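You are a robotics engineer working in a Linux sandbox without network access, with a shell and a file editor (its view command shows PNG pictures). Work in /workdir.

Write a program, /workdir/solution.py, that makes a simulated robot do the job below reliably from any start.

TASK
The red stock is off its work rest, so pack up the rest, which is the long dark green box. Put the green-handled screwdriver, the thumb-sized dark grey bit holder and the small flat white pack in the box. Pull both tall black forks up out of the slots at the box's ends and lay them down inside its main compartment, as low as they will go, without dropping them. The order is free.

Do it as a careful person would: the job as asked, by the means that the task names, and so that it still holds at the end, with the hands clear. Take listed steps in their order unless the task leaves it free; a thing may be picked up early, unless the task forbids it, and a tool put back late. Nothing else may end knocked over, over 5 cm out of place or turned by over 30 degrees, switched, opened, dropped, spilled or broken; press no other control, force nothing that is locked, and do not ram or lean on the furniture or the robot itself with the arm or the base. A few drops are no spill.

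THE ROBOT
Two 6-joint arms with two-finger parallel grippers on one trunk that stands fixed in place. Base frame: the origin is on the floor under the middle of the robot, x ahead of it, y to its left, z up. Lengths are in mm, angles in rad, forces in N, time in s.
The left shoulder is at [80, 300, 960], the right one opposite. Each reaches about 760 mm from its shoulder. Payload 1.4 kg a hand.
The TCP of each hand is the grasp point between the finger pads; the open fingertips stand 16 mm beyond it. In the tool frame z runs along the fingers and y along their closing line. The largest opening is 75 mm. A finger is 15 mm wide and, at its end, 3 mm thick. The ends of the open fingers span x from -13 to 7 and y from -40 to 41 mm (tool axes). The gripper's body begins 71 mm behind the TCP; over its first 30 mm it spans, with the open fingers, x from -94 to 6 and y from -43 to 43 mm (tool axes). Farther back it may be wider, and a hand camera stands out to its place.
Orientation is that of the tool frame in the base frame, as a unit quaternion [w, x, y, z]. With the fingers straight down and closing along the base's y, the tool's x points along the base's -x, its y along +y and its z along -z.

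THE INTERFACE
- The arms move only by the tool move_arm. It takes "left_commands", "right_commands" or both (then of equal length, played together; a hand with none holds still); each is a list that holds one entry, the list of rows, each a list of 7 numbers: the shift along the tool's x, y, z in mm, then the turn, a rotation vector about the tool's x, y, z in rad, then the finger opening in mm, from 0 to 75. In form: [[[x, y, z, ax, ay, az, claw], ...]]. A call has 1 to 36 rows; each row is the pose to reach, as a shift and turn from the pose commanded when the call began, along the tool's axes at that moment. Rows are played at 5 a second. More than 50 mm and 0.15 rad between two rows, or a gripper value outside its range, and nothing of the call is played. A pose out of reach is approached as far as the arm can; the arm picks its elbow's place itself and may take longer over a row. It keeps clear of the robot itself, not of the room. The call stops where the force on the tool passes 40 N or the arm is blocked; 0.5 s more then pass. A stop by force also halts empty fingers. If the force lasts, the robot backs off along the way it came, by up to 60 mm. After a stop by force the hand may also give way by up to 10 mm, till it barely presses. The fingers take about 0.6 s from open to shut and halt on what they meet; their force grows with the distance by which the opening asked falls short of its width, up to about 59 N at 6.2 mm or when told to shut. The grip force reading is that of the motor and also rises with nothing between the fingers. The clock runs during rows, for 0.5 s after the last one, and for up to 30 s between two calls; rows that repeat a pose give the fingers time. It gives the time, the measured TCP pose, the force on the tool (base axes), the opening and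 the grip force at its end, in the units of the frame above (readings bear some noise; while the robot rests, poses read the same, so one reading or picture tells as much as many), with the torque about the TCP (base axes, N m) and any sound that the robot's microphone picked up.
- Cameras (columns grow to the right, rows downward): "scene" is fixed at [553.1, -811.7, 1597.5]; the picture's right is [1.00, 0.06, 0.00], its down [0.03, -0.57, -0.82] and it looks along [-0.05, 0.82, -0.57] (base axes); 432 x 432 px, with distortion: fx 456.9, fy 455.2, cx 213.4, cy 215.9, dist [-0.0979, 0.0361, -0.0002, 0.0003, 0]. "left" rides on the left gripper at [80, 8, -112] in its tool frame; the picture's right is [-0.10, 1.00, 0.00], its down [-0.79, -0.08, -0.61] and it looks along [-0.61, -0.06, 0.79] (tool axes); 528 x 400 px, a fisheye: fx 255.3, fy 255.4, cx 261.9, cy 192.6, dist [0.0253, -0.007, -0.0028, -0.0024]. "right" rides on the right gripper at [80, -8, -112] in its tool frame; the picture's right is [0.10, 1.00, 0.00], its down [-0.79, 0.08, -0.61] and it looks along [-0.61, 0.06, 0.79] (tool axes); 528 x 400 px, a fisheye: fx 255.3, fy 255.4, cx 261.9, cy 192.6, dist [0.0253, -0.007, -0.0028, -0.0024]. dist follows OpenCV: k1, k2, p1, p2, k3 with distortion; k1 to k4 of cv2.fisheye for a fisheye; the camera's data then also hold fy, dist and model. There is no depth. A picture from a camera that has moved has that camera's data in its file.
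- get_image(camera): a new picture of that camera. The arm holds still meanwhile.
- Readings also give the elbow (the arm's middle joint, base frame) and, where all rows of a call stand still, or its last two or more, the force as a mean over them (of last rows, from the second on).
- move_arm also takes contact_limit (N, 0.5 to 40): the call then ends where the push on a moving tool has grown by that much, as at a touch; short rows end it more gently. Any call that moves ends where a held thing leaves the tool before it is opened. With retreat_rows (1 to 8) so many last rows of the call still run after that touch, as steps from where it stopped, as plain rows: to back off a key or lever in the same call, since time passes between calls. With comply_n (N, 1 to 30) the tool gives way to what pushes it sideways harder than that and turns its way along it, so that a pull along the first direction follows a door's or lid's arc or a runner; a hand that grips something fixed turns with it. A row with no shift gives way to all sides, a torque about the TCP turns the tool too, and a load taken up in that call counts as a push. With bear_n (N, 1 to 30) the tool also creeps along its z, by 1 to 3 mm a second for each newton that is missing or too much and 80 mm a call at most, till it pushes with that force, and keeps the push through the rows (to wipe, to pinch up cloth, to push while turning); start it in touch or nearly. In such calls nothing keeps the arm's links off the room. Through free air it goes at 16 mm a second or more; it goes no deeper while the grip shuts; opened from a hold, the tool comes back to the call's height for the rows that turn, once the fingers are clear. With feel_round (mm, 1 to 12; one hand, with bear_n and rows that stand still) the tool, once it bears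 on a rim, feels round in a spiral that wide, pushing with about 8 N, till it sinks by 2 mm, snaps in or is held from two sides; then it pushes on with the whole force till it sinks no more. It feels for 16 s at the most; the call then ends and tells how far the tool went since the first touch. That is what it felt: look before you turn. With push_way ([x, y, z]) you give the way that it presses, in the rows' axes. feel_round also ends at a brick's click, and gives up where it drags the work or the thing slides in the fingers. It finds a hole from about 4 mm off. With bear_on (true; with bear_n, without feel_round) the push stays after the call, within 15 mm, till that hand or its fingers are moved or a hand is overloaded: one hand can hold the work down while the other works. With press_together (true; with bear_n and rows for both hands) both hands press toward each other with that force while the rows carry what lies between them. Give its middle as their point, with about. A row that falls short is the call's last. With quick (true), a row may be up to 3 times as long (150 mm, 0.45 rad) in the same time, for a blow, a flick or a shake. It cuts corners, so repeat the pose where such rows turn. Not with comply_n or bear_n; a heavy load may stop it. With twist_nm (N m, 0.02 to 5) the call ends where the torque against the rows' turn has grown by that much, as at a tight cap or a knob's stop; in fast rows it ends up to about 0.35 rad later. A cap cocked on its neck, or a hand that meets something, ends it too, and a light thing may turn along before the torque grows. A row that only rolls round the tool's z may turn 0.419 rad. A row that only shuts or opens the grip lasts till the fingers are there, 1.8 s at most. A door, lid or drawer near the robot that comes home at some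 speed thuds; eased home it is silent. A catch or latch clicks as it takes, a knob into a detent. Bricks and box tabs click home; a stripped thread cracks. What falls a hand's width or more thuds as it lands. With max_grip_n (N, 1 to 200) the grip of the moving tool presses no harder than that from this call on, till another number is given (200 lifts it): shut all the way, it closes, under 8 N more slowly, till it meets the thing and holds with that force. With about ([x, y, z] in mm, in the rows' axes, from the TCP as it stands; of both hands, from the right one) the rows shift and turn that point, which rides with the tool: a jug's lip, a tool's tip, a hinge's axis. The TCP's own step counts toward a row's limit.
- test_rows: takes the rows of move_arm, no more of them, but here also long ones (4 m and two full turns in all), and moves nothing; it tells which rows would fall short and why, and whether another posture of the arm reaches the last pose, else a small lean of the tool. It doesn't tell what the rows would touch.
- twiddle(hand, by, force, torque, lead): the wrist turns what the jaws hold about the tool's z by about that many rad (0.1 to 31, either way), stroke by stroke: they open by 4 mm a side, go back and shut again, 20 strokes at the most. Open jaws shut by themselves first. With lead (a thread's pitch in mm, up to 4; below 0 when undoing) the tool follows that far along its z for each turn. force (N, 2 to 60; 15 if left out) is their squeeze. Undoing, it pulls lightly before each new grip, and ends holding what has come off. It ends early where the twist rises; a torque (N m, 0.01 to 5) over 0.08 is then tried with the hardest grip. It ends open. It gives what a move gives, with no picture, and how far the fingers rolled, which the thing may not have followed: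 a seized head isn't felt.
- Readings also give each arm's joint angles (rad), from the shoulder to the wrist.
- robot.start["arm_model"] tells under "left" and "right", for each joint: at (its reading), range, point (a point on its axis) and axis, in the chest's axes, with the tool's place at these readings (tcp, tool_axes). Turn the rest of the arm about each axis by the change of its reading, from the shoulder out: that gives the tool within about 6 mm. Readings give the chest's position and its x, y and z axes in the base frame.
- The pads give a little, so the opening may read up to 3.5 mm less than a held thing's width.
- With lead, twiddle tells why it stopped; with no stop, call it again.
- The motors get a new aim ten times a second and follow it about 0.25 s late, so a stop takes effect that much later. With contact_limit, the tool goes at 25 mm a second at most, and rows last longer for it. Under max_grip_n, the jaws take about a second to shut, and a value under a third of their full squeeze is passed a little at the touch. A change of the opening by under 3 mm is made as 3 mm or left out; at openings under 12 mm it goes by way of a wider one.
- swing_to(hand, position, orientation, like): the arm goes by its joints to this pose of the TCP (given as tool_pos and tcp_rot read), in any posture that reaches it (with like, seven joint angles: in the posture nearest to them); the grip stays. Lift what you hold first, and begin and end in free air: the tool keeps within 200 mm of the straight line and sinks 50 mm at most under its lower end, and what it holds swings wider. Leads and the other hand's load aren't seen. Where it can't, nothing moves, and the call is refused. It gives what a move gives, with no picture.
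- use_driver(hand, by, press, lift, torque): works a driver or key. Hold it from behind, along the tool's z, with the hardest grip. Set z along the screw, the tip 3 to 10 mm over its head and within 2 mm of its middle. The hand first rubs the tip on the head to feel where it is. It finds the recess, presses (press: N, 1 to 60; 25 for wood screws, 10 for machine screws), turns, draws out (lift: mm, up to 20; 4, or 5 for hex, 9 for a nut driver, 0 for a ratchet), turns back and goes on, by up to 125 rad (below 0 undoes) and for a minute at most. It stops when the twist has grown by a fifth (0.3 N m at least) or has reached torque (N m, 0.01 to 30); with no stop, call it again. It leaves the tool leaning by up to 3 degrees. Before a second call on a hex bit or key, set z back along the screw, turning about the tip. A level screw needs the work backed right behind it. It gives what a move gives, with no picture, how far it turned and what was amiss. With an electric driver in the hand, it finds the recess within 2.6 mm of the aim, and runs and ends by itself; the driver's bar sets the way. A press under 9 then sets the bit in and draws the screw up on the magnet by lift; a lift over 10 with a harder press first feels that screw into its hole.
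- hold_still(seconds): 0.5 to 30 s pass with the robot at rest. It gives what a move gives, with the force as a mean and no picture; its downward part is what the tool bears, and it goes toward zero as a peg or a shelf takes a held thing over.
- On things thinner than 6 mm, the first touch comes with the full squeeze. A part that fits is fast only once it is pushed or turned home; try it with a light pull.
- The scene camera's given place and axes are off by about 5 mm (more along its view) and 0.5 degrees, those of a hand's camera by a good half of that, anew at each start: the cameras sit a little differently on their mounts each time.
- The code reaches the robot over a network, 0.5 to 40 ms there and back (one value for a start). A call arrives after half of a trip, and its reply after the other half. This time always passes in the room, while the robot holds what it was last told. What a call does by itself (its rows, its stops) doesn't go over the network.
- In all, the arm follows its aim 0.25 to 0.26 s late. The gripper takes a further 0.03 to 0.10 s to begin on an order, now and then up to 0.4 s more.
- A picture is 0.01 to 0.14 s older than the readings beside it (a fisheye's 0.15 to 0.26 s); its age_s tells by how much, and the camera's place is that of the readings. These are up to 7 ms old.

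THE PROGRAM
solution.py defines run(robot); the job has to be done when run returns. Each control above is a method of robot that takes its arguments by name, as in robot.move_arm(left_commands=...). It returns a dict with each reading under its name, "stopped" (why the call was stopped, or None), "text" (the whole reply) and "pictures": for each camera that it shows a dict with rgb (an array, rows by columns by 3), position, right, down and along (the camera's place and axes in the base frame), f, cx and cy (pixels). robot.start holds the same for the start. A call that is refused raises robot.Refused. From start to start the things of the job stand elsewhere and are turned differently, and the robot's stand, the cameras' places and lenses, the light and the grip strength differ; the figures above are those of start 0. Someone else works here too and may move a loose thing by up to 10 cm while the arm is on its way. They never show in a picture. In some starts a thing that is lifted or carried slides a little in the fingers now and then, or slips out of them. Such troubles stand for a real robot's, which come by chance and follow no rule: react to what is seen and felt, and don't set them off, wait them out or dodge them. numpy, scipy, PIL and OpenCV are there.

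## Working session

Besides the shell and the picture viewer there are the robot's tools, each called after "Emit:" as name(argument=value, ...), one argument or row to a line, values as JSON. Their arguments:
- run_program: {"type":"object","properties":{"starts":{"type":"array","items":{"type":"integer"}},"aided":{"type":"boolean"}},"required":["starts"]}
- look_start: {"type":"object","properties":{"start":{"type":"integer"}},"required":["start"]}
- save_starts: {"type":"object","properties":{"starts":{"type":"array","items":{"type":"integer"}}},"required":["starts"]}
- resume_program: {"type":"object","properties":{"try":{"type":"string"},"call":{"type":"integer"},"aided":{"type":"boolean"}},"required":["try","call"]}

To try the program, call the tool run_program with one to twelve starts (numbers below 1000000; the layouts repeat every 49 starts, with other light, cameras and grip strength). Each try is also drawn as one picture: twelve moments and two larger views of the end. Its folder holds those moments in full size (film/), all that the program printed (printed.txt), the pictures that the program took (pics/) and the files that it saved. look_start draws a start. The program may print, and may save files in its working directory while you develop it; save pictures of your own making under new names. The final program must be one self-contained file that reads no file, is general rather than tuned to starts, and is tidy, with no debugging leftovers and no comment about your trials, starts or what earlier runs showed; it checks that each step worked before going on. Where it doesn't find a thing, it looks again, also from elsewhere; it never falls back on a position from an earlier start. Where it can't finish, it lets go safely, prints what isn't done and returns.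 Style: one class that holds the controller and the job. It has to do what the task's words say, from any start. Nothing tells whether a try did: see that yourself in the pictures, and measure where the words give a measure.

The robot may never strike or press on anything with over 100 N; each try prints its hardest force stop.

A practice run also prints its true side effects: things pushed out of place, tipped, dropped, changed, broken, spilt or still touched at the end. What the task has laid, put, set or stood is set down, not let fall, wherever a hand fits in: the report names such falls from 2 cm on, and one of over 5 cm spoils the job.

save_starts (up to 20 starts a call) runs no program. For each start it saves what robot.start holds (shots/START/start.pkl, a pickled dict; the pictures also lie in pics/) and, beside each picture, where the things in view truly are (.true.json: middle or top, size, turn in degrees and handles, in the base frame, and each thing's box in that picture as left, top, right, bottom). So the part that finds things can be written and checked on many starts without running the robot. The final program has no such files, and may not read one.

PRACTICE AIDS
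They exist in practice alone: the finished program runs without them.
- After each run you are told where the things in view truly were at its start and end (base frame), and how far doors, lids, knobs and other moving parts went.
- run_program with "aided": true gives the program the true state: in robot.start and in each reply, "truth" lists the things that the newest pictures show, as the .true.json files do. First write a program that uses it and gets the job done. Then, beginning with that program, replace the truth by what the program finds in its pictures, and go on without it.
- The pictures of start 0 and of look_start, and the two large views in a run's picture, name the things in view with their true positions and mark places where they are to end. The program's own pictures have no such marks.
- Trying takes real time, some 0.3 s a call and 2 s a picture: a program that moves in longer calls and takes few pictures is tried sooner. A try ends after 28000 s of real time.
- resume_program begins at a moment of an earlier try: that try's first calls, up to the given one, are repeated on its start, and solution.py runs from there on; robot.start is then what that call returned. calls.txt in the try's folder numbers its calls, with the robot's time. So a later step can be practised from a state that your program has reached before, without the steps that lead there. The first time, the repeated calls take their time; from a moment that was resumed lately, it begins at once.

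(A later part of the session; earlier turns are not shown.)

```bash
cd /workdir && cat src/base.py src/model.py src/edges.py
```

```text
from collections import Counter

import cv2
import numpy as np
from scipy import ndimage
from scipy.spatial.transform import Rotation

SIDE = {'left': 1, 'right': -1}
OTHER = {'left': 'right', 'right': 'left'}
JOINTS = [0, 1, 3, 4, 5, 6]
RANGE = np.array([[-2.583, 3.019], [-1.536, 2.059], [0.035, 3.054],
                  [-1.536, 1.536], [0.035, 3.107], [-2.059, 2.059]])
UPPER, FORE, BEND = 264.0, np.hypot(245, 60), np.arctan2(60, 245)
DEG = np.pi / 180
BENCH = 900.0


def shift(x=0.0, y=0.0, z=0.0):
    """Translations as 4 x 4 matrices; like all helpers here it takes arrays too."""
    p = np.stack(np.broadcast_arrays(x, y, z), -1)
    T = np.tile(np.eye(4), p.shape[:-1] + (1, 1))
    T[..., :3, 3] = p
    return T


def turn(axis, angle):
    i, j = {'x': (1, 2), 'y': (2, 0), 'z': (0, 1)}[axis]
    T = np.tile(np.eye(4), np.shape(angle) + (1, 1))
    T[..., i, i] = T[..., j, j] = np.cos(angle)
    T[..., j, i], T[..., i, j] = np.sin(angle), -np.sin(angle)
    return T


def from_twist(v):
    """A pose from a shift and a rotation vector."""
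    v = np.asarray(v, float)
    T = shift(v[..., 0], v[..., 1], v[..., 2])
    T[..., :3, :3] = Rotation.from_rotvec(v[..., 3:].reshape(-1, 3)).as_matrix().reshape(T[..., :3, :3].shape)
    return T


def to_twist(T):
    spin = Rotation.from_matrix(T[..., :3, :3].reshape(-1, 3, 3)).as_rotvec()
    return np.concatenate([T[..., :3, 3], spin.reshape(T[..., :3, 3].shape)], -1)


def apply(T, points):
    return np.asarray(points) @ np.swapaxes(T[..., :3, :3], -1, -2) + T[..., None, :3, 3]


def dot(a, b):
    return np.einsum('...i,...i', a, b)


def norm(v):
    return np.sqrt(dot(v, v))


def unit(v):
    return v / np.maximum(norm(v), 1e-9)[..., None]


inv = np.linalg.inv
DOWN = turn('y', np.pi)


def links(side, q):
    """Frames of upper arm, forearm, wrist and tool for the six joint angles."""
    q = np.moveaxis(np.asarray(q, float), -1, 0)
    upper = shift(60, 300 * side, 960) @ turn('z', -side * q[0]) @ shift(20) @ turn('y', q[1])
    fore = upper @ shift(z=UPPER) @ turn('y', q[2] - np.pi / 2)
    wrist = fore @ shift(245, 0, 60) @ turn('y', q[3] - np.pi / 2)
    tool = wrist @ shift(z=-74) @ turn('x', side * (q[4] - np.pi / 2)) @ turn('z', side * q[5])
    return upper, fore, wrist, tool @ DOWN @ shift(44, 0, 166.3)


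def fk(side, q):
    return links(side, q)[-1]


def ik(side, T):
    """Joint angles for tool poses; where the arm is too short, the elbow comes out overstretched."""
    W = shift(-60, -300 * side, -960) @ T @ shift(-44, 0, -166.3) @ DOWN
    yaw = np.arctan2(W[..., 1, 3], W[..., 0, 3])
    W = turn('z', -yaw) @ W
    swing = np.arcsin(np.clip(-W[..., 1, 2], -1, 1))
    pitch = np.arctan2(W[..., 0, 2], W[..., 2, 2])
    roll = np.arctan2(W[..., 1, 0], W[..., 1, 1])
    r, z = W[..., 0, 3] - 20 + 74 * np.sin(pitch), W[..., 2, 3] + 74 * np.cos(pitch)
    c = (r * r + z * z - UPPER ** 2 - FORE ** 2) / (2 * UPPER * FORE)
    elbow = np.arccos(np.clip(c, -1, 1)) - np.sqrt(np.maximum(c - 1, 0))
    lean = np.arctan2(r, z) - np.arctan2(FORE * np.sin(elbow), UPPER + FORE * np.cos(elbow))
    nod = (pitch - lean - elbow - BEND + 2 * np.pi) % (2 * np.pi) - np.pi
    return np.stack([-side * yaw, lean, elbow + BEND, nod, np.pi / 2 + side * swing, side * roll], -1)


def project(picture, points):
    """Pixels of points given in the camera's frame."""
    k = picture['dist']
    x, y, z = np.moveaxis(points, -1, 0)
    if picture['model'] == 'fisheye':
        r = np.maximum(np.hypot(x, y), 1e-9)
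        a = np.arctan2(r, z)
        gain = a * np.polyval([k[3], k[2], k[1], k[0], 1], a * a) / r
    else:
        z = np.maximum(z, 1e-3)
        gain = np.polyval([k[1], k[0], 1], np.minimum((x * x + y * y) / z ** 2, 2)) / z
    return np.stack([picture['f'] * gain * x + picture['cx'], picture['fy'] * gain * y + picture['cy']], -1)


def unproject(picture, pixels):
    """Unit rays of pixels in the camera's frame."""
    k = picture['dist']
    xy = (np.asarray(pixels, float) - [picture['cx'], picture['cy']]) / [picture['f'], picture['fy']]
    d = a = np.maximum(norm(xy)[..., None], 1e-9)
    fisheye = picture['model'] == 'fisheye'
    for _ in range(8):
        a = d / np.polyval([k[3], k[2], k[1], k[0], 1] if fisheye else [k[1], k[0], 1], a * a)
    a = a if fisheye else np.arctan(a)
    return np.concatenate([xy / d * np.sin(a), np.cos(a)], -1)


def between(A, B, count):
    """Poses on the straight way from A to B, both included."""
    t = np.linspace(0, 1, count).reshape((-1,) + (1,) * (np.broadcast(A, B).ndim - 1))
    return A @ from_twist(t * to_twist(inv(A) @ B))


def search(score, low, high, size=240, rounds=14):
    """The parameters within bounds that score best, and their score. In each slice of the first parameter's range
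    a swarm starts from the best of many random tries, and learns from round to round where to go and how to spread."""
    rng = np.random.default_rng(0)
    low, span = np.array(low, float), np.subtract(high, low)
    count, swarms = len(low), max(size // 40, 1)
    weights = np.log((size // swarms // 4 + 0.5) / np.arange(1, size // swarms // 4 + 1))
    weights /= weights.sum()
    tried = rng.random((4 * size, count))
    tried[:, 0] = np.linspace(0, 1, len(tried))
    scores = score(low + span * tried)
    middles = tried[[part[scores[part].argmax()] for part in np.array_split(np.arange(len(tried)), swarms)]]
    best = scores.max(), tried[scores.argmax()]
    spreads = np.eye(count) * (0.3 * len(tried) ** (-1 / np.count_nonzero(span))) ** 2
    for _ in range(rounds):
        steps = rng.normal(size=(swarms, size // swarms, count)) @ np.swapaxes(np.linalg.cholesky(spreads), -1, -2)
        tried = np.clip(middles[:, None] + steps, 0, 1)
        scores = score(low + span * tried.reshape(-1, count))
        if scores.max() > best[0]:
            best = scores.max(), tried.reshape(-1, count)[scores.argmax()]
        ranks = np.argsort(-scores.reshape(swarms, -1))[:, :len(weights), None]
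        steps = np.take_along_axis(tried, ranks, 1) - middles[:, None]
        middles = middles + weights @ steps
        spreads = 0.7 * spreads + 0.3 * (np.swapaxes(steps, 1, 2) * weights) @ steps + 1e-9 * np.eye(count)
    return low + span * best[1], best[0]


def along(corners, step=10.0, closed=True):
    """Points at even steps along a polygon or polyline."""
    c = np.asarray(corners, float)
    ends = zip(c, np.roll(c, -1, 0) if closed else c[1:])
    return np.concatenate([np.linspace(a, b, int(norm(b - a) / step) + 1, endpoint=False)
                           for a, b in ends] + [c[-1:]] * (not closed))


def rounded(x, y, half_x, half_y, radius):
    """Signed distance from a rectangle with round corners."""
    a, b = abs(x) - half_x + radius, abs(y) - half_y + radius
    return np.hypot(np.maximum(a, 0), np.maximum(b, 0)) + np.minimum(np.maximum(a, b), 0) - radius


def block_distance(T, half, points):
    x, y, z = (abs(points @ T[:3, k] - T[:3, 3] @ T[:3, k]) - half[k] for k in range(3))
    outside = np.sqrt(np.maximum(x, 0) ** 2 + np.maximum(y, 0) ** 2 + np.maximum(z, 0) ** 2)
    return outside + np.minimum(np.maximum(np.maximum(x, y), z), 0)


# The hand in the tool frame. A finger's y is counted from its pad.
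FINGER = np.concatenate([
    along([(7, 0, 16), (-13, 0, 16), (-95, 0, -64), (7, 0, -64)], 14),
    along([(7, 3, 16), (-13, 3, 16), (-95, 26, -64), (7, 26, -64)], 10),
    along([(-8, 3, 16), (-40, 26, -64)], 12, False)])
PALM = np.concatenate([along([(7, 43, z), (-94, 43, z), (-94, -43, z), (7, -43, z)], 18) for z in (-71, -101)])
BALLS = [(3, x, 0, -114, 13) for x in range(0, 70, 16)] + [(3, 85, 0, -117, 21)]
BALLS += [(3, -44, 0, z, 33) for z in (-120, -145, -170)]
BALLS += [(2, 0, 0, 0, 46), (2, 0, 0, -45, 44), (2, 45, 0, -74, 40), (2, 75, 0, -74, 40)]
BALLS += [(1, x, 0, 60, 40) for x in range(20, 220, 40)] + [(0, 0, 0, z, 45) for z in range(60, 290, 50)]
BALLS = np.array(BALLS, float)


def hand_parts(opening):
    """Points of the palm and of the two fingers."""
    half = np.multiply.outer(opening, [0, 0.5, 0])[..., None, :]
    return [PALM + 0 * half, FINGER + half, (FINGER + half) * [1, -1, 1]]


# The box about the middle of its base: x across, y along it.
FLOOR, LEDGE, RIM = 12.0, 98.0, 115.0


def box_height(x, y):
    inner = rounded(x, y, 98, 258, 22)
    height = np.interp(inner, [0, 18, 27, 27.1], [FLOOR, LEDGE, LEDGE, RIM])
    holder = (abs(x + 5) < 65) & ((y < -240) | (y > 233))
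    ribs = (abs(abs(x + 5) - 61) < 4) & ((y < -226) | (y > 195))
    height = np.where(holder | ribs, np.maximum(height, 103), height)
    handles = (abs(x) < 62) & (abs(y) < 310)
    return np.where(rounded(x, y, 133, 292, 50) < 0, height, RIM * handles)


# Half outlines of the forks: across, and up from the foot.
FORK_THICK, FORK_MIDDLE, FORK_WEIGHT, PULL = 25.0, 100.0, 1.3, 80.0
FORKS = {
    'wide fork': [(54, 0), (56, 55), (55, 150), (46, 170), (52, 185), (55, 218), (36, 218), (23, 171), (0, 131)],
    'narrow fork': [(54, 0), (56, 55), (52, 112), (47, 116), (47, 140), (39, 146), (39, 158), (51, 169), (47, 195),
                    (52, 225), (50, 231), (25, 231), (17, 172), (0, 135)]}


def edge_grasp(up, out, dip):
    """The tool's pose in a fork's frame when it reaches in over the near edge and holds the fork by its faces."""
    return shift(-out, 0, up) @ turn('y', dip - np.pi / 2) @ DOWN


def tilted(pose, way, angle):
    """A lying fork's pose with its near edge raised about its far edge."""
    return pose @ shift(55, way * FORK_THICK / 2) @ turn('z', way * angle) @ shift(-55, -way * FORK_THICK / 2)


# The cans that are kept in the box: radius along their length.
CANS = {'degreaser': [(-62, 26), (62, 26)],
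        'oil can': [(-69, 30.5), (46, 30.5), (58, 25), (65, 12), (71, 10), (72, 7), (87, 7)]}
CAN_SHIFT = 38.0  # the farthest that a can is moved

# The small things about their middles.
SCREWDRIVER = [(-40, 8), (-36, 11.5), (-15, 12.5), (12, 11), (30, 7.5), (40, 9), (48, 7), (50, 2.5), (102, 2.5)]
BIT_HOLDER = [(-20, 9), (-17, 9.8), (6, 9.8), (11, 7.5), (12, 4.8), (32, 4.8)]
PACK = np.array([18.0, 7.0, 25.0])
# Where each may be held along its length.
ITEMS = {'screwdriver': (-22, 10), 'bit holder': (-8, 5), 'pack': (-17, 17)}
# Where they may go, across and along the box, best first: beside its walls, out of the forks' way.
ANYWHERE = (-85, 45), (-200, 190)
NEAR_WALL = [((-85, -45), (30, 190)), ((-85, -55), (-210, 30))]
ROOMS = {'screwdriver': [((20, 80), (-160, -60)), ANYWHERE], 'bit holder': NEAR_WALL, 'pack': NEAR_WALL}
# How far from the planned place a thing may come to rest: along itself, sideways and in turn.
REACH = {'screwdriver': (40, 90, 0.7), 'bit holder': (15, 15, np.pi), 'pack': (15, 15, np.pi),
         'wide fork': (20, 40, 0.2), 'narrow fork': (20, 40, 0.2)}
GIVE = {'degreaser': (0, 5), 'screwdriver': (4, 0)}  # how far a fork wedges these round things aside
# The strip of bench between the robot and the box.
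STRIP = np.stack(np.meshgrid(np.arange(-320, -60, 3.0), np.arange(-420, 330, 3.0), indexing='ij'), -1)

CELL = 2.5
GRID = np.stack(np.meshgrid(np.arange(-200, 200, CELL), np.arange(-370, 370, CELL), indexing='ij'), -1)
BOX_HEIGHTS = box_height(*np.moveaxis(GRID, -1, 0))
LEVELS = CELL * np.arange(76)
UNDER_RIM = (abs(GRID[..., :1]) > 106 + 0.2 * LEVELS) & (LEVELS < 90)


def distance_field(heights, undersides=0 * BOX_HEIGHTS):
    hollow = (LEVELS >= BOX_HEIGHTS[..., None]) & (LEVELS < undersides[..., None])
    solid = (LEVELS < heights[..., None]) & ~hollow & ~UNDER_RIM
    steps = ndimage.distance_transform_edt(~solid) - ndimage.distance_transform_edt(solid) + solid - 0.5
    return (CELL * steps).astype(np.float32)


def field_distance(field, points):
    cell = (points - [*GRID[0, 0], 0]) / CELL
    inside = np.clip(cell, 0, np.array(field.shape) - 1)
    d = ndimage.map_coordinates(field, np.moveaxis(inside, -1, 0), order=1)
    return np.hypot(np.maximum(d, 0), CELL * norm(cell - inside)) + np.minimum(d, 0)


def cells(points):
    """Where points of the box frame lie on the grid."""
    index = np.clip(np.round((points[..., :2] - GRID[0, 0]) / CELL), 0, np.array(GRID.shape[:2]) - 1)
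    return tuple(np.moveaxis(index.astype(int), -1, 0))


def height_map(things):
    """The heights in and round the box with things lying in it, and those of the things' undersides."""
    heights, undersides = BOX_HEIGHTS.copy(), BOX_HEIGHTS + 200
    for name, pose in things.items():
        points = apply(pose, SHAPES[name]['dense'])
        np.maximum.at(heights, cells(points), points[:, 2])
        np.minimum.at(undersides, cells(points), points[:, 2])
    return heights, undersides


PARKED = np.array([-25, -25, 85, 80, 90, 0]) * DEG
SLOTS = {'wide fork': shift(-2, 253, 50), 'narrow fork': shift(-2, -260, 50)}
PULLS = {'wide fork': 'left', 'narrow fork': 'right'}
POSTURES = np.array([[8, 2, 91, 78, 90, 0], [7, -12, 97, 60, 84, 77], [44, 25, 48, 70, 115, 7],
                     [28, -12, 97, 60, 96, -77], [-29, -10, 94, 48, 38, -17]]) * DEG


def fitness(clear, slack):
    """Zero for a pose with room to spare and joints well within their range, far below for one that is ruled out."""
    return 2 * np.minimum(clear - 9, 0) + 12 * np.minimum(clear - 4, 0) + np.minimum(slack - 5, 0) + 6 * np.minimum(slack - 1, 0)


def loft(rings, step, dark=True):
    """Samples of the edges of a solid through counter-clockwise rings, given from its bottom to its top.

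    Each holds a point, the edge's direction and the normals of its two faces (turned inward on a pale thing)."""
    around, up = np.roll(rings, -1, 1) - rings, np.diff(rings, axis=0)
    sides = unit(np.cross(around[:-1], up)) * (1 if dark else -1)
    top = 0 * sides[:1] + [0, 0, 1 if dark else -1]
    faces = np.concatenate([-top, sides, top])
    edges = np.concatenate([np.stack([rings, around, faces[:-1], faces[1:]], 2),
                            np.stack([rings[:-1], up, sides, np.roll(sides, 1, 1)], 2)]).reshape(-1, 4, 3)
    counts = (norm(edges[:, 1]) / step + 0.7).astype(int)
    return np.array([(start + span * (k + 0.5) / count, unit(span), a, b)
                     for (start, span, a, b), count in zip(edges, counts) for k in range(count)])


def prism(outline, low, high, step=8.0, dark=True):
    return loft(np.array([[(x, y, z) for x, y in outline] for z in (low, high)], float), step, dark)


def lathe(profile, sides=12):
    """The rings of a round thing, from its radius at some heights."""
    a = np.linspace(0, 2 * np.pi, sides, endpoint=False)
    return np.array([np.c_[r * np.cos(a), r * np.sin(a), z + 0 * a] for z, r in profile])


def moved(T, edges):
    return edges @ T[:3, :3].T + np.outer([1, 0, 0, 0], T[:3, 3])


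def oblong(half_x, half_y, radius, steps=5):
    a = np.linspace(0, np.pi / 2, steps)
    quarter = np.c_[half_x - radius + radius * np.cos(a), half_y - radius + radius * np.sin(a)]
    return np.r_[quarter, quarter[::-1] * [-1, 1], -quarter, quarter[::-1] * [1, -1]]


def round_shape(profile, dark, shown=None):
    """`lies` holds the attitudes in which a thing can rest on a top, each with the edges that show then."""
    edges = loft(lathe(profile[:shown]), 4 if dark else 6, dark)
    lying = shift(z=max(r for _, r in profile)) @ turn('y', np.pi / 2)
    return {'edges': edges, 'lies': [(lying, moved(lying, edges))],
            'outer': lathe(along(profile, 14, False), 8).reshape(-1, 3),
            'dense': lathe(along(profile, 1.5, False), 90).reshape(-1, 3)}


def screwdriver_shape():
    """Only the handle is in the way of other things, and only its green part shows in the dark box."""
    shape = round_shape(SCREWDRIVER, True, 7)
    lying = shape['lies'][0][0]
    return dict(shape, dense=shape['dense'][shape['dense'][:, 2] < SCREWDRIVER[-2][0]],
                green=[(lying, moved(lying, loft(lathe(SCREWDRIVER[:4]), 3)))])


def holder_shape():
    """The bit holder can also stand, and then shows its dark socket."""
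    shape, upright, top = round_shape(BIT_HOLDER, True, 4), shift(z=-BIT_HOLDER[0][0]), BIT_HOLDER[-1][0]
    socket = loft(lathe([(top - 0.1, 3.0), (top, 3.0)]), 4)
    shape['lies'].insert(0, (upright, moved(upright, np.r_[shape['edges'], socket])))
    return shape


def fork_shape(half):
    """A fork stands in the x-z plane. When it lies, level or aslant, its upper face shows paler than its sides."""
    outline = half + [(-x, z) for x, z in half[-2::-1]]
    grid = np.mgrid[-60:60:1.5, 0:240:1.5].reshape(2, -1).T
    inside = grid[[cv2.pointPolygonTest(np.float32(outline), point.tolist(), False) >= 0 for point in grid]]

    def faces(points):
        return np.concatenate([np.insert(points, 1, side * FORK_THICK / 2, 1) for side in (-1, 1)])

    def edges(low, high, dark):
        return moved(turn('x', np.pi / 2), prism(outline, low, high, 8, dark))

    roll = np.array([0, -12, 12, -24, 24]) * DEG
    attitudes = shift(-FORK_MIDDLE, 0, FORK_THICK / 2 + 55 * abs(roll)) @ turn('x', np.pi / 2 + roll) @ turn('y', np.pi / 2)
    return {'edges': edges(-FORK_THICK / 2, FORK_THICK / 2, True),
            'lies': [(T, moved(T, edges(-FORK_THICK / 2, 0.1 - FORK_THICK / 2, False))) for T in attitudes],
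            'outer': faces(along(outline, 12)), 'dense': faces(inside), 'inner': faces(inside[(inside % 12 == 0).all(1)])}


def pack_shape():
    """The sides of the pack are as pale as the bench, so only its upper face counts as an outline."""
    grid = np.mgrid[-1:1:25j, -1:1:11j, -1:1:35j].reshape(3, -1).T * PACK
    coarse = np.mgrid[-1:1:4j, -1:1:2j, -1:1:5j].reshape(3, -1).T * PACK
    lies = []
    for attitude in (np.eye(4), turn('x', np.pi / 2), turn('y', np.pi / 2)):
        x, y, z = abs(attitude[:3, :3] @ PACK)
        lies.append((shift(z=z) @ attitude, prism([(x, y), (-x, y), (-x, -y), (x, -y)], 2 * z - 0.1, 2 * z, 4, False)))
    return {'outer': coarse, 'dense': grid, 'lies': lies}


def box_edges():
    """The rim, but for the handles, and the three sides of the label that the rim leaves in sight."""
    rim = prism(oblong(134.3, 293, 52.6), 105.8, 111, 12)
    label = prism([(-33, -136.6), (29, -136.6), (29, 95), (-33, 95)], 0, 0.1, 6, dark=False)
    label = label[(label[:, 0, 0] < 25) & (label[:, 0, 2] > 0.09)]
    return np.r_[rim[abs(rim[:, 0, 0]) > 65], moved(shift(-122.5, 0, 55) @ turn('y', -1.816), label)]


BOX_EDGES = box_edges()
SHAPES = {name: fork_shape(half) for name, half in FORKS.items()}
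SHAPES.update({name: round_shape(profile, False) for name, profile in CANS.items()})
SHAPES.update({'screwdriver': screwdriver_shape(), 'bit holder': holder_shape(), 'pack': pack_shape()})


def bounds(name, pose):
    """The block that encloses a thing: its middle's pose and its half sizes."""
    low, high = SHAPES[name]['outer'].min(0), SHAPES[name]['outer'].max(0)
    return pose @ shift(*(low + high) / 2), (high - low) / 2


def sample(image, pixels):
    """Values at pixels of any shape, 0 outside the picture."""
    flat = np.resize(pixels.astype(np.float32), (pixels[..., 0].size // 1000 + 1, 1000, 2))
    values = cv2.remap(image, flat, None, cv2.INTER_LINEAR).reshape((-1,) + image.shape[2:])
    return values[:pixels[..., 0].size].reshape(pixels.shape[:-1] + image.shape[2:])


def shaded(view, plain=1, green=0):
    """A picture with its grey values and their slopes; what is green can be made to count as dark."""
    rgb = 255 * (view['rgb'].astype(np.float32) / 255) ** 0.65
    grey = plain * rgb.mean(2) - green * cv2.GaussianBlur(rgb @ np.float32([-0.5, 1, -0.5]), (0, 0), 1)
    smooth = cv2.GaussianBlur(grey, (0, 0), 0.7)
    return dict(view, grey=grey, slope=np.dstack([cv2.Sobel(smooth, -1, 1, 0), cv2.Sobel(smooth, -1, 0, 1)]) / 8)


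def hide(view, mask, points):
    """Clears the part of a mask that a convex thing covers."""
    if points[:, 2].min() > 0:
        cv2.fillConvexPoly(mask, cv2.convexHull(project(view, points).astype(np.int32)), 0)


def silhouette(view, T, edges):
    """Pixels of the edges, their outward directions and which of them outline the thing, at poses in the camera's frame."""
    point, way, a, b = (edges[:, k] @ np.swapaxes(T[..., :3, :3], -1, -2) for k in range(4))
    point = point + T[..., None, :3, 3]
    out = unit(np.cross(point, way))
    out *= np.sign(dot(out, a + b))[..., None]
    pixels = project(view, point)
    seen = (dot(a, point) * dot(b, point) < 0) & (point[..., 2] > 20) & (sample(view['mask'], pixels) > 0)
    return pixels, unit(project(view, point + out) - pixels), seen


def contrast(view, T, edges, spans):
    """How much brighter it is some pixels outside the edges than inside, summed, for each pose."""
    pixels, out, seen = silhouette(view, T, edges)
    steps = [sample(view['grey'], pixels + span * out) - sample(view['grey'], pixels - span * out) for span in spans]
    return (np.tanh(np.array(steps) / 60) * seen).sum((0, -1))


def find_edges(view, T, edges, reach):
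    """The edges that show within `reach` pixels of where they are expected, their rays, and how many should show."""
    pixels, out, seen = silhouette(view, T, edges)
    pixels, out, edges = pixels[seen], out[seen], edges[seen]
    steps = np.arange(-reach, reach + 0.1, 0.5)
    rise = dot(sample(view['slope'], pixels[:, None] + steps[:, None] * out[:, None]), out[:, None])
    best = (rise * (1 - 0.5 * (steps / reach) ** 2)).argmax(1).clip(1, len(steps) - 2)
    a, b, c = np.take_along_axis(rise, best[:, None] + [-1, 0, 1], 1).T
    found = (b > 4) & (b >= a) & (b >= c)
    offset = steps[best] + 0.25 * (a - c) / np.minimum(a - 2 * b + c, -1e-6)
    return edges[found], unproject(view, (pixels + offset[:, None] * out)[found]), len(edges)


def edge_miss(T, edges, rays):
    """Angles by which rays miss their edges, each at its own pose in the camera's frame."""
    point, way = ((T[..., :3, :3] @ edges[:, k, :, None])[..., 0] for k in range(2))
    return dot(unit(np.cross(point + T[..., :3, 3], way)), rays)


def least_squares(residuals, x, spread, scales):
    """Robust Gauss-Newton steps; `spread` is how far each parameter is likely to be from zero."""
    for scale in scales:
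        r = residuals(x)
        J = np.stack([(residuals(x + step / 1000) - r) * 1000 for step in np.diag(spread)], 1)
        weighted = J.T / (scale ** 2 + r ** 2)
        x = x - spread * np.linalg.solve(weighted @ J + np.eye(len(x)), weighted @ r + x / spread)
    return x


def features(view):
    """Descriptors and rays of the picture's distinct points."""
    grey, mask = (cv2.resize(view[name].astype(np.uint8), None, fx=2, fy=2, interpolation=cv2.INTER_CUBIC)
                  for name in ('grey', 'mask'))
    points, descriptors = cv2.SIFT_create(2000, contrastThreshold=0.015).detectAndCompute(grey, mask)
    pixels = np.array([point.pt for point in points]) / 2 - 0.375
    return np.sqrt(descriptors / descriptors.sum(1, keepdims=True)), unproject(view, pixels)


def match(a, b):
    """Pairs of rays that see the same points in two pictures."""
    likeness = a[0] @ b[0].T
    i, j = np.arange(len(likeness)), likeness.argmax(1)
    best, mutual = likeness[i, j], likeness.argmax(0)[j] == i
    likeness[i, j] = 0
    clear = mutual & (1 - best < 0.64 * (1 - likeness.max(1)))
    rays = np.stack([a[1][clear], b[1][j[clear]]], 1)
    if len(rays) > 15:
        _, agree = cv2.findEssentialMat(*(rays[:, k, :2] / rays[:, k, 2:] for k in (0, 1)),
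                                        np.eye(3), cv2.RANSAC, 0.99, 0.005, 200)
        if agree is not None and agree.sum() > 15:
            return np.random.default_rng(0).permutation(rays[agree[:, 0] > 0])[:50]
    return rays[:0]


def ray_miss(eyes, rays):
    """Angles by which pairs of rays miss each other."""
    rays = (eyes[..., :3, :3] @ rays[..., None])[..., 0]
    normals = np.cross((eyes[:, 0, :3, 3] - eyes[:, 1, :3, 3])[:, None], rays)
    return dot(normals[:, 0], rays[:, 1]) / np.sqrt((normals ** 2).sum((1, 2)) + 1)
```

```bash
cd /workdir && cat src/ctrl.py src/see.py
```

```text
# Likely errors: of the joint readings and of a camera on its mount, and the joints' play from move to move.
ERROR = np.r_[np.array([1.5, 1.5, 1.5, 3, 3, 4]) * DEG, 2.5, 2.5, 3.5, 0.005, 0.005, 0.005]
CAMERAS = {'left': ERROR, 'right': ERROR, 'scene': 2 * ERROR}
PLAY = np.array([0.15, 0.1, 0.1, 0.15, 0.15, 0.15]) * DEG
FRICTION = np.array([0.15, 0.45, 0.28, 0.25, 0.22, 0.27]) * DEG
GRAZE = 7.5  # bench and floor count as this much lower, since a fingertip may graze them
STIFFNESS = np.array([80, 80, 80, 10, 10, 10]) * 1000.0


def sag(q):
    """How far the shoulder gives beyond its reading under the arm's weight."""
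    reach = UPPER * np.sin(q[..., 1]) + FORE * np.sin(q[..., 1] + q[..., 2] - BEND)
    return (reach[..., None] - 300) * [0, 0.0015 * DEG, 0, 0, 0, 0]


class Trouble(Exception):
    """A step did not work."""


class Packer:
    """Calibrates the arms on what the hands see, then packs the rest."""

    def __init__(self, robot):
        self.robot, self.state = robot, robot.start
        self.error = {camera: np.zeros(12) for camera in CAMERAS}
        self.lag = {hand: np.zeros(6) for hand in SIDE}  # how far friction makes each joint trail its command
        self.lead = {hand: np.zeros(6) for hand in SIDE}  # how far each is commanded ahead to bear the load
        self.opening = {hand: 75.0 for hand in SIDE}
        self.held = {}  # by hand: the name of what it holds and the tool's pose in that thing's frame
        self.box = self.site = np.eye(4)  # where the box is, and where it was at first
        self.standing = dict(SLOTS)  # the forks still in their slots, in the box frame
        self.blocks = {}  # other obstacles by name: pose and half sizes
        self.lying = {}  # the small things that were seen on the bench
        self.packed = {}  # the things that lie in the box, in its frame
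        self.kept = {}  # where the cans lay in it at first
        self.fallen = {}  # where things were when they slipped out of the fingers, in its frame
        self.snags = Counter()  # how often each thing was held back on its way down
        self.sweeps = -1
        self.map_box()

    def note(self, *a): pass
    def peek(self, *a): pass
    def where(self, *a): pass

    # Moving

    def call(self, name, **arguments):
        reply = getattr(self.robot, name)(**arguments)
        if 'time' in reply:
            self.state = reply
        return reply

    def reading(self, hand):
        return np.array(self.state[hand + '_joint angles'])[JOINTS]

    def joints(self, hand):
        q = self.reading(hand)
        return q + sag(q) + self.error[hand][:6]

    def pose(self, hand):
        return fk(SIDE[hand], self.joints(hand))

    def width(self, hand):
        return self.state[hand + '_grip_width']

    def load(self, hand):
        """Points of the held thing in the tool frame."""
        if hand not in self.held:
            return np.zeros((0, 3))
        name, grasp = self.held[hand]
        return apply(inv(grasp), SHAPES[name]['outer'])

    def droop(self, hand, q):
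        """How far the joints give under the weight of a held fork."""
        name, grasp = self.held.get(hand, (None, None))
        if name not in FORKS:
            return 0 * q
        middle = apply(inv(grasp), [[0, 0, FORK_MIDDLE]])
        up, down = (apply(fk(SIDE[hand], q[:, None] + step * np.eye(6)), middle)[..., 0, 2] for step in (0.005, -0.005))
        return FORK_WEIGHT * 100 * (up - down) / STIFFNESS

    def play(self, hand, path, opening=None, pace=30.0):
        """Follows true tool poses at `pace` mm a row, easing in and out. Tells whether it ran to the end."""
        side = SIDE[hand]
        path = np.concatenate([self.pose(hand)[None], path])
        steps = to_twist(inv(path[:-1]) @ path[1:])
        lengths = np.maximum(norm(steps[:, :3]), 300 * norm(steps[:, 3:]))
        marks = np.r_[0, np.cumsum(lengths + 1e-6)]
        count = int(np.ceil(1.4 * marks[-1] / pace))
        t = np.minimum(np.arange(count + 2) / count, 1)
        t -= 0.3 * np.sin(2 * np.pi * t) / (2 * np.pi)
        at = np.minimum(np.interp(t * marks[-1], marks, np.arange(len(marks))), len(steps) - 1e-9)
        q = ik(side, path[at.astype(int)] @ from_twist(steps[at.astype(int)] * (at % 1)[:, None]))
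        if self.slack(hand, q).min() < min(self.slack(hand, q[0]), 0) - 8:
            raise Trouble(f'the {hand} arm does not reach that far')
        leads = self.droop(hand, q)
        leads += (1 - t[:, None]) * (self.lead[hand] - leads[0])
        q = q - sag(q) - self.error[hand][:6]
        lags = [self.lag[hand]]
        for step in np.diff(q, axis=0):
            lags.append(np.clip(lags[-1] + step, -FRICTION, FRICTION))
        poses = fk(side, q + lags + leads)
        openings = self.opening[hand] + t * (0 if opening is None else opening - self.opening[hand])
        for part in np.array_split(np.arange(1, len(t)), (len(t) + 34) // 36):
            rows = np.c_[to_twist(inv(poses[part[0] - 1]) @ poses[part]), openings[part].clip(0, 75)]
            reply = self.call('move_arm', **{hand + '_commands': [rows.tolist()]})
            last = part[-1]
            self.lag[hand] = np.clip(q[last] + lags[last] - self.reading(hand), -FRICTION, FRICTION)
            self.lead[hand], self.opening[hand] = leads[last], openings[last]
            if reply['stopped'] or 'out of reach' in reply['text']:
                self.call('hold_still', seconds=1.0)
                return False
        return True

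    def miss(self, hand, target):
        """How far the tool is from a pose; a degree counts as a millimetre."""
        return norm(to_twist(inv(self.pose(hand)) @ target) / [1, 1, 1, DEG, DEG, DEG])

    def follow(self, hand, path, opening=None, pace=8.0, give_up=14.0):
        """Goes through poses one by one, each from where the soft joints have got to, unless it is held back."""
        openings = np.linspace(self.opening[hand], self.opening[hand] if opening is None else opening, len(path) + 1)
        for T, opening in zip(path, openings[1:]):
            self.play(hand, T[None], opening, pace)
            self.check_hold(hand)
            if self.settle(hand, T, give_up, 1) > give_up:
                return False
        return True

    def settle(self, hand, target, within=2.5, tries=3):
        for _ in range(tries):
            if self.miss(hand, target) > within:
                self.play(hand, between(self.pose(hand), target, 4)[2:3], pace=8)
        return self.miss(hand, target)

    def grip(self, hand, opening, **limits):
        self.opening[hand] = opening
        self.call('move_arm', **{hand + '_commands': [[[0.0] * 6 + [float(opening)]] * 3]}, **limits)
        return self.width(hand)

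    def go(self, hand, target, room=20.0, pace=40.0):
        """Goes round all obstacles to a pose in free air."""
        for _ in range(3):
            way = self.route(hand, self.joints(hand), ik(SIDE[hand], target), room)
            if way is None:
                self.withdraw(hand)
                continue
            arrived = self.play(hand, fk(SIDE[hand], way), pace=pace)
            self.check_hold(hand)
            if arrived:
                return
        raise Trouble(f'the {hand} arm does not get through')

    def check_hold(self, hand):
        if hand in self.held and self.width(hand) < 4:
            name, grasp = self.held.pop(hand)
            self.fallen[name] = inv(self.box) @ self.pose(hand) @ inv(grasp)
            raise Trouble('it slipped out of the fingers')

    def park(self, hand):
        if abs(self.joints(hand) - PARKED).max() > 0.2:
            self.go(hand, fk(SIDE[hand], PARKED))

    # Keeping clear

    def map_box(self, without=None):
        self.ground, undersides = height_map({name: pose for name, pose in self.packed.items() if name != without})
        self.field = distance_field(self.ground - GRAZE * (self.ground == FLOOR), undersides)

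    def distance(self, points, skip=()):
        """How far points are from the bench and from all obstacles but those named."""
        d = np.minimum(field_distance(self.field, apply(inv(self.box), points)), points[..., 2] - self.box[2, 3] + GRAZE)
        forks = {name: bounds(name, self.box @ pose) for name, pose in self.standing.items()}
        for name, block in {**forks, **self.blocks}.items():
            if name not in skip:
                d = np.minimum(d, block_distance(*block, points))
        return d

    def balls(self, hand, q):
        """Middles of the balls that cover the arm, the wrist and the camera."""
        frames = np.stack(links(SIDE[hand], q), -3)[..., BALLS[:, 0].astype(int), :, :]
        return apply(frames, BALLS[:, None, 1:4])[..., 0, :]

    def slack(self, hand, q):
        """Degrees that the tightest joint has left; an almost straight elbow counts as its limit."""
        q = q - self.error[hand][:6]
        left = np.minimum(q - RANGE[:, 0], RANGE[:, 1] - q)
        return np.minimum(left.min(-1), q[..., 2] - BEND - 14 * DEG) / DEG

    def room(self, hand, T, opening, load=None, skip=()):
        """Clearance of the arm, and of its load, at tool poses, and the slack of its joints."""
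        q = ik(SIDE[hand], T)
        points = np.concatenate(hand_parts(opening) + ([] if load is None else [load]), -2)
        d = np.concatenate([self.distance(apply(T, points), skip), self.distance(self.balls(hand, q), skip) - BALLS[:, 4]], -1)
        return d.min(-1) + np.minimum(d, 0).sum(-1), self.slack(hand, q)

    def way_out(self, hand, start, opening, least=5):
        """Tool poses from a tight place into free air; each step is chosen for the room that lies ahead."""
        path, load, ahead = [start], self.load(hand), np.array([0.5, 1, 2, 3])[:, None, None]

        def steps(X):
            return np.concatenate([12 * unit(X[..., :3]), X[..., 3:]], -1)

        def score(X):
            clear, slack = self.room(hand, path[-1] @ from_twist(ahead * steps(X)), opening, load, ['strip'])
            up_and_back = unit(X[:, :3]) @ (path[-1][2, :3] - [0, 0, 1])
            return ((np.minimum(slack - 5, 0) - 10 * np.exp(-clear / 10)).sum(0) + 2 * up_and_back
                    - 10 * norm(X[:, 3:]))

        def free(T):
            lowest = apply(inv(self.box) @ T, np.r_[[[0, 0, 16]], load])[:, 2].min()
            return self.room(hand, T, opening, load)[0] > 22 and (lowest > RIM or len(path) > 10)

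        while len(path) <= least or not free(path[-1]):
            if len(path) > 25:
                raise Trouble(f'there is no free way for the {hand} hand')
            limit = np.repeat([1, 0.06], 3)
            path.append(path[-1] @ from_twist(steps(search(score, -limit, limit, 48, 7)[0])))

    def route(self, hand, start, goal, room):
        """Joint angles along a short way that keeps clear of the things and of the robot itself, or None."""
        others = self.balls(OTHER[hand], self.joints(OTHER[hand]))
        own, load = BALLS[:, 0] < 2, self.load(hand)
        opening = self.width(hand)

        def clearance(q):
            T, balls = fk(SIDE[hand], q), self.balls(hand, q)
            outer = np.concatenate([apply(T, np.r_[PALM[::6], [[0, 0, 16]], load[::3]]), balls[:, BALLS[:, 0] == 3]], 1)
            to_own = norm(outer[:, :, None] - balls[:, None, own]) - BALLS[own, 4]
            to_other = norm(outer[:, :, None] - others) - BALLS[:, 4] - 40
            return np.min([self.room(hand, T, opening, load)[0], to_own.min((1, 2)), to_other.min((1, 2)),
                           outer[..., 0].min(1) - 120], 0)

        def length(a, b):
            return norm((b - a) * [450, 450, 400, 250, 200, 120])

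        ends = clearance(np.array([start, goal])) - 2

        def leg(a, b):
            return np.linspace(a, b, int(length(a, b) / 12) + 2)[1:]

        def free(q):
            need = np.minimum(room, np.minimum(ends[0] + 0.15 * length(q, start), ends[1] + 0.15 * length(q, goal)))
            return all((clearance(q[k]) >= need[k]).all() for k in (slice(None, None, 5), slice(None)))

        if free(leg(start, goal)):
            return leg(start, goal)
        rng = np.random.default_rng(0)
        vias = start + rng.uniform(-0.2, 1.2, (1500, 1)) * (goal - start)
        vias += rng.random((1500, 1)) * rng.normal([0, -0.5, 0, 0, 0, 0], [0.4, 0.4, 0.5, 0.5, 0.3, 0.5], (1500, 6))
        vias = vias[self.slack(hand, vias) > 4]
        vias = vias[clearance(vias) > room]
        trees = [[start]], [[goal]]  # chains of vias that can be reached from either end
        for via in vias[np.argsort(length(start, vias) + length(vias, goal))]:
            for tree in trees:
                for chain in (tree[0], min(tree, key=lambda chain: length(chain[-1], via))):
                    if free(leg(chain[-1], via)):
                        tree.append(chain + [via])
                        break
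            out, back = (tree[-1] for tree in trees)
            if out[-1] is back[-1]:
                chain = out + back[-2::-1]
                return np.concatenate([leg(a, b) for a, b in zip(chain, chain[1:])])
        return None

    # Seeing

    def look(self, camera):
        """A new picture with all that is needed to measure in it."""
        if camera in SIDE:
            self.call('hold_still', seconds=0.7)
        view = dict(self.call('get_image', camera=camera)['pictures'][camera], camera=camera, q=np.zeros(6))
        view['mount'] = shift(*view['position'])
        view['mount'][:3, :3] = Rotation.from_matrix(np.c_[view['right'], view['down'], view['along']]).as_matrix()
        if camera in SIDE:
            view['q'] = self.reading(camera)
            view['mount'] = inv(fk(SIDE[camera], view['q'])) @ view['mount']
        return shaded(dict(view, mask=self.unhidden(view)))

    def eyes(self, views, error=None, play=0.0):
        """The true poses of the cameras that took the pictures."""
        errors = np.array([(error or self.error)[view['camera']] for view in views])
        side, q = np.array([SIDE.get(view['camera'], 0) for view in views]), np.array([view['q'] for view in views])
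        tools = np.where(side[:, None, None], fk(side, q + sag(q) + errors[:, :6] + play), np.eye(4))
        return tools @ np.array([view['mount'] for view in views]) @ from_twist(errors[:, 6:])

    def unhidden(self, view):
        """The part of a picture that lies within the lens's circle and shows no part of the robot."""
        mask = np.zeros(view['rgb'].shape[:2], np.uint8)
        cv2.circle(mask, (int(view['cx']), int(view['cy'])), 288, 1, -1)
        to_eye = inv(self.eyes([view])[0])
        for hand in SIDE:
            for part in hand_parts(self.width(hand)):
                hide(view, mask, apply(to_eye @ self.pose(hand), part))
            for middle, radius in zip(apply(to_eye, self.balls(hand, self.joints(hand))), BALLS[:, 4]):
                if middle[2] > 2 * radius:
                    size = 1.2 * view['f'] * radius / norm(middle)
                    cv2.circle(mask, project(view, middle).astype(int).tolist(), int(size), 0, -1)
        return cv2.erode(mask, np.ones((11, 11)), borderValue=0)

    def fit(self, views, pose, edges, freedom, reaches=(6, 3, 2), matches=None, slop=1):
        """A thing's pose refined on its edges, and the share of them that show.

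        With rays matched between the pictures, the errors of arms and cameras are fitted as well."""
        known = np.concatenate(list(self.error.values()))
        spread = np.r_[np.array(freedom) + 1e-6, np.tile(slop * PLAY, len(views)), np.concatenate(list(CAMERAS.values()))]
        spread = spread[:None if matches else -len(known)]

        def unpack(x):
            error = dict(zip(CAMERAS, (x[-len(known):] if matches else known).reshape(-1, 12)))
            return pose @ from_twist(x[:6]), self.eyes(views, error, x[6:6 + 6 * len(views)].reshape(-1, 6)), error

        def residuals(x):
            T, eyes, _ = unpack(x)
            misses = [0.5 * edge_miss((inv(eyes) @ T)[owners], *found)] if len(owners) else []
            return 255 * np.concatenate(misses + ([ray_miss(eyes[matches[0]], matches[1])] if matches else [[]]))

        x, owners, expected = np.zeros(len(spread)), [], 1
        if matches:
            x = least_squares(residuals, x, spread, (16, 8, 4, 2, 1))
        for reach in reaches:
            T, eyes, _ = unpack(x)
            seen = [find_edges(view, inv(eye) @ T, edges, reach) for view, eye in zip(views, eyes)]
            owners = np.repeat(np.arange(len(views)), [len(rays) for _, rays, _ in seen])
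            found = [np.concatenate([each[k] for each in seen]) for k in (0, 1)]
            expected = sum(each[2] for each in seen)
            if len(owners) < 10:
                return pose, 0.0
            x = least_squares(residuals, x, spread, (reach / 3, reach / 4))
        T, _, self.error = unpack(x)
        return T, (abs(residuals(x)[:len(owners)]) < 0.6).sum() / expected

    def hunt(self, views, seeds, edges, reach, spans=(1.5, 4), size=240):
        """The pose whose outline stands out best, within `reach` (x, y and turn) of one of the seeds."""
        seeds, to_eyes = np.reshape(seeds, (-1, 4, 4)), inv(self.eyes(views))

        def poses(X):
            return seeds[X[..., 0].astype(int)] @ shift(X[..., 1], X[..., 2]) @ turn('z', X[..., 3])

        def score(X):
            return sum(contrast(view, T @ poses(X), edges, spans) for view, T in zip(views, to_eyes))

        return poses(search(score, [0, *np.negative(reach)], [len(seeds) - 0.01, *reach], size)[0])

    def locate(self, views, seeds, edges, reach, size, leading=None):
        """Hunts for a thing on a level top in the leading pictures, and fits it to all, either way round."""
        pose = self.hunt(views[:leading], seeds, edges[::2], reach, size=size)
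        reach = 0.2 * np.ptp(edges[:, 0, 0]), 6, 0.2
        ends = [self.hunt(views[:leading], pose @ turn('z', yaw), edges, reach, size=80) for yaw in (0, np.pi)]
        fits = [self.fit(views, T, edges, (3, 3, 1, 0, 0, 0.1), (8, 4, 2), slop=4) for T in ends]
        return max(fits, key=lambda fit: fit[1])

    def clearest(self, views, spot):
        """The pictures, beginning with the one that shows most round a spot and from closest by."""
        def merit(view):
            ring = apply(inv(self.eyes([view])[0]) @ spot, lathe([(20, 20), (20, 50)])).reshape(-1, 3)
            return sample(view['mask'], project(view, ring)).mean() ** 3 / norm(ring[0])

        return sorted(views, key=merit, reverse=True)

    def rest_edges(self):
        forks = np.concatenate([BOX_EDGES[:0]] + [moved(T, SHAPES[name]['edges']) for name, T in self.standing.items()])
        return np.r_[BOX_EDGES, forks[forks[:, 0, 2] > RIM + 5]]

    def find_box(self):
        """Finds the box roughly, anywhere on the bench ahead, from the scene camera."""
        views, edges = [self.look('scene')], self.rest_edges()
        self.box = self.hunt(views, shift(620, range(-300, 301, 100), BENCH), edges[::4], (200, 70, 0.4), (3, 8), 1000)
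        self.box = self.hunt(views, self.box, edges[::2], (60, 60, 0.2), size=600)
        self.box, share = self.fit(views, self.box, edges, (10, 10, 0, 0, 0, 0.03), (4, 2))
        self.note('box', share, to_twist(self.box))
        if share < 0.2:
            raise Trouble('the box is not to be seen')

    def check_box(self, views):
        """Makes sure that the box is where it was; if it is not, finds it again."""
        edges = self.rest_edges()
        box, share = self.fit(views, self.box, edges, (5, 5, 0, 0, 0, 0.01))
        self.note('check box', share, to_twist(inv(self.box) @ box))
        if share < 0.3:
            other = self.hunt(views, self.box, edges[::3], (120, 120, 0.5), (2, 6), 600)
            other, better = self.fit(views, other, edges, (5, 5, 0, 0, 0, 0.02))
            box = other if better > share + 0.1 else box
        if norm(apply(box - self.box, [[0, -250, 0], [0, 250, 0]])).max() > 6:
            self.box = box
            raise Trouble('the box has moved')

    def vantage(self, hand, eye, target, room=35.0):
        """Brings a hand's camera close to `eye`, with `target` in the clear; both are in the box frame."""
        def score(q):
            T = fk(SIDE[hand], q)
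            camera = inv(self.box) @ T @ shift(80, 0, -112)
            aim = unit(apply(inv(camera), [target])[:, 0]) @ unit(np.array([-0.25, 0, 1]))
            clear, slack = self.room(hand, T, 75.0)
            return (-norm(camera[:, :3, 3] - eye) - 900 * (1 - aim)
                    + 10 * np.minimum(clear - room, 0) + 30 * np.minimum(slack - 6, 0))

        q, _ = search(score, *(np.array([[-50, -30, 35, -80, 15, -112], [70, 80, 150, 80, 165, 112]]) * DEG))
        self.go(hand, fk(SIDE[hand], q), room)
        return self.look(hand)

    def calibrate(self):
        """Shows each hand's camera the room in unlike postures and fits the errors of arms and cameras."""
        views, points, pairs, rays = [], [], [], []

        def add(view):
            views.append(view)
            points.append(features(view))
            for i, other in enumerate(points[:-1]):
                rays.extend(match(other, points[-1]))
                pairs.extend([(i, len(points) - 1)] * (len(rays) - len(pairs)))

        def fit(views, reaches):
            return self.fit(views, self.box, self.rest_edges(), (20, 20, 2, 0, 0, 0.05), reaches,
                            (np.array(pairs), np.array(rays)))

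        for hand, side in SIDE.items():
            for posture in POSTURES:
                self.go(hand, fk(side, posture), 45)
                add(self.look(hand))
            fit(views, ())
            self.box = self.hunt(views, self.box, self.rest_edges()[::3], (50, 50, 0.05))
            for y in (20, 130):
                add(self.vantage(hand, (-180, side * y, 290), (0, side * (100 - 2 * y), 20), 45))
            self.park(hand)
        self.box, share = fit(views, (8, 5, 3, 2))
        self.note('cal', share, to_twist(self.box), {k: np.r_[e[:6] / DEG, e[6:9]] for k, e in self.error.items()})
        if share < 0.25:
            raise Trouble('the hands do not see the box well')
        scene, edges = self.look('scene'), self.rest_edges()
        seen = self.hunt([scene], self.box, edges[::2], (50, 50, 0.06))
        seen, _ = self.fit([scene], seen, edges, (10, 10, 6, 0.01, 0.01, 0.03), (4, 3, 2))
        self.error['scene'][6:] = to_twist(inv(scene['mount']) @ self.box @ inv(seen) @ self.eyes([scene])[0])
        return views

    def find_cans(self, views):
        """Finds the cans in the box, the clearer one first, and hides it from the search for the other."""
        views = [dict(view, mask=view['mask'].copy()) for view in views]
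        missing = set(CANS)
        while missing:
            found = {}
            for name in missing:
                lying, edges = SHAPES[name]['lies'][0]
                pose, share = self.locate(views, self.box @ shift(0, range(-160, 161, 80), FLOOR), edges, (80, 55, np.pi), 600)
                found[name] = share, pose @ lying
            name = max(found, key=lambda name: found[name][0])
            share, pose = found[name]
            if share < 0.15:
                break
            missing.remove(name)
            self.packed[name] = inv(self.box) @ pose
            for view, eye in zip(views, self.eyes(views)):
                hide(view, view['mask'], apply(inv(eye) @ pose, 1.15 * SHAPES[name]['outer']))
        self.note('cans', {k: (T[:3, 3], np.arctan2(T[1, 2], T[0, 2]) / DEG) for k, T in self.packed.items()})
        self.map_box()

    def spots(self, views, dark, height):
        """Places on the strip, best first, where the pictures agree on something small, dark or pale, at a height."""
        points, total, count = apply(inv(self.box) @ self.site, np.insert(STRIP, 2, height, -1)), 0, 0.5
        for view, eye in zip(views, inv(self.box) @ self.eyes(views)):
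            size = int(45 * view['f'] / eye[2, 3])
            blobs = cv2.morphologyEx(cv2.GaussianBlur(view['grey'], (0, 0), 0.8),
                                     cv2.MORPH_BLACKHAT if dark else cv2.MORPH_TOPHAT, np.ones((size, size)))
            local = apply(inv(eye), points)
            pixels = project(view, local)
            seen = sample(view['mask'], pixels) * (local[..., 2] > 0)
            for level, margin in ((height, -12), (RIM, 4)):
                x, y, _ = np.moveaxis(points + (eye[:3, 3] - points) * (level - height) / (eye[2, 3] - height), -1, 0)
                seen *= rounded(x, y, 134, 293, 50) > margin
            total, count = total + seen * np.tanh(sample(blobs, pixels) / (100 if dark else 40)), count + seen
        score = ndimage.gaussian_filter(total / count, 1.5)
        peaks = (score == ndimage.maximum_filter(score, 13)) & (score > 0.15)
        peaks[:, [0, -1]] = False
        return self.site @ shift(*STRIP[peaks][np.argsort(-score[peaks])].T)

    def find_item(self, name, views):
        """A small thing's pose on the strip, however it lies, or None."""
        views, found = [shaded(view, green=4 * (name == 'screwdriver')) for view in views], [(0.4, None)]
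        others = [block for thing, block in self.blocks.items() if thing in ITEMS]
        for k, (attitude, edges) in enumerate(SHAPES[name]['lies']):
            spots = self.spots(views, name != 'pack', attitude[2, 3] * (2 if name == 'pack' else 1))
            reach = 0.5 * np.ptp(edges[:, 0, 0]) + 4
            for spot in [T for T in spots if all(block_distance(*block, T[:3, 3]) > 8 for block in others)][:4]:
                pose, share = self.locate(self.clearest(views, spot), spot @ turn('z', np.arange(8) * np.pi / 4), edges,
                                          (reach, 16, 0.45), 320, 1)
                self.note('candidate', name, round(share, 2), (inv(self.box) @ spot)[:2, 3], to_twist(inv(self.box) @ pose) * [1, 1, 1, 57.3, 57.3, 57.3], attitude[:3, 2])
                if (inv(self.site) @ pose)[0, 3] > STRIP[..., 0].min() + 10:
                    found.append((share - 0.1 * (k > 0), pose @ attitude))
        return max(found, key=lambda each: each[0])[1]

    def find_items(self, wanted):
        """Looks along the strip, from other places each time, for the small things not yet packed."""
        self.sweeps += 1
        views = []
        for y in np.arange(-290, 200, 140) + (0, 50, -50, 25)[self.sweeps % 4]:
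            eye, target = apply(inv(self.box) @ self.site, [(-280, y, 270), (-220, y, 0)])
            hand = 'left' if self.site[1, 3] + y > 0 else 'right'
            self.park(OTHER[hand])
            views.append(self.vantage(hand, eye, target))
        self.park(hand)
        views.append(self.look('scene'))
        for name in ITEMS:
            self.lying.pop(name, None)
            self.blocks.pop(name, None)
        for name in ITEMS:
            pose = None if name in self.packed else self.find_item(name, views)
            if pose is not None:
                self.lying[name], self.blocks[name] = pose, bounds(name, pose)
        if wanted not in self.lying:
            raise Trouble('it is not to be seen on the bench')

    def refind(self, name, pose, views):
        """Where a small thing or a can shows from close by; it may seem a little off in any direction."""
        attitude, edges = max(SHAPES[name]['lies'], key=lambda lie: lie[0][2, :3] @ pose[2, :3])
        views, before = [shaded(view, green=4 * (name == 'screwdriver')) for view in views], pose @ inv(attitude)
        spin = 0.1 * (name == 'pack' or attitude[2, 2] < 0.5)
        reach = 16 if name in CANS else 8
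        pose = self.hunt(views, before, edges, (reach, reach, spin), size=8 * reach)
        pose, share = self.fit(views, pose, edges, (3, 3, 1, 0, 0, spin), (4, 2))
        self.note('refind', name, share, to_twist(inv(before) @ pose) * [1, 1, 1, 57.3, 57.3, 57.3])
        if share < 0.25:
            raise Trouble('it is no longer where it was')
        sight = unit(pose[:3, 3] - self.eyes(views)[0, :3, 3])
        return shift(*sight * (sight @ (before - pose)[:3, 3])) @ pose @ attitude

    def look_after(self, name, reach):
        """Looks how a thing has come to lie in the box, within reach of where it should be. Tells whether it shows."""
        pose, shape, loose, views = self.packed[name], SHAPES[name], name in FORKS, []
        lies, middle = shape.get('green', shape['lies']), apply(pose, [[0, 0, FORK_MIDDLE * loose]])[0]
        hand = min(SIDE, key=lambda hand: norm((inv(self.box) @ self.pose(hand))[:3, 3] - middle))
        level = FLOOR + FORK_THICK * (loose and all(fork in self.packed for fork in FORKS))
        seed = self.box @ shift(*pose[:2, 3], level) @ turn('z', np.arctan2(pose[1, 2], pose[0, 2]))

        def found(k):
            attitude, edges = lies[k]
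            seen = self.hunt(views, seed @ shift(*-attitude[:2, 3]), edges[::2], reach, size=720 // len(lies))
            seen = self.hunt(views, seen, edges, (8, 6, 0.3), size=80)
            seen, share = self.fit(views, seen, edges, (3, 3, 3 * loose, 0.02 * loose, 0.05 * loose, 0.1), (4, 2))
            return share - 0.05 * (k > 0), inv(self.box) @ seen @ attitude

        for y in (20, 110):
            view = self.vantage(hand, (-120, middle[1] + SIDE[hand] * y, 260 + 30 * loose), middle)
            views.append(shaded(view, 0, 6) if 'green' in shape else view)
            share, seen = max(map(found, range(len(lies))), key=lambda each: each[0])
            self.note('look after', name, share, bounds(name, seen)[0][:3, 3], seen[:3, 2])
            self.where(name.replace('screw', '').replace(' fork', ' rest').replace('oil can', 'oil spray'))
            if share > 0.4:
                break
        if share > (0.15 if 'green' in shape else 0.25 if name in CANS else 0.4):
            self.packed[name] = seen
            self.map_box()
        return share > (0.15 if 'green' in shape else 0.22)
```

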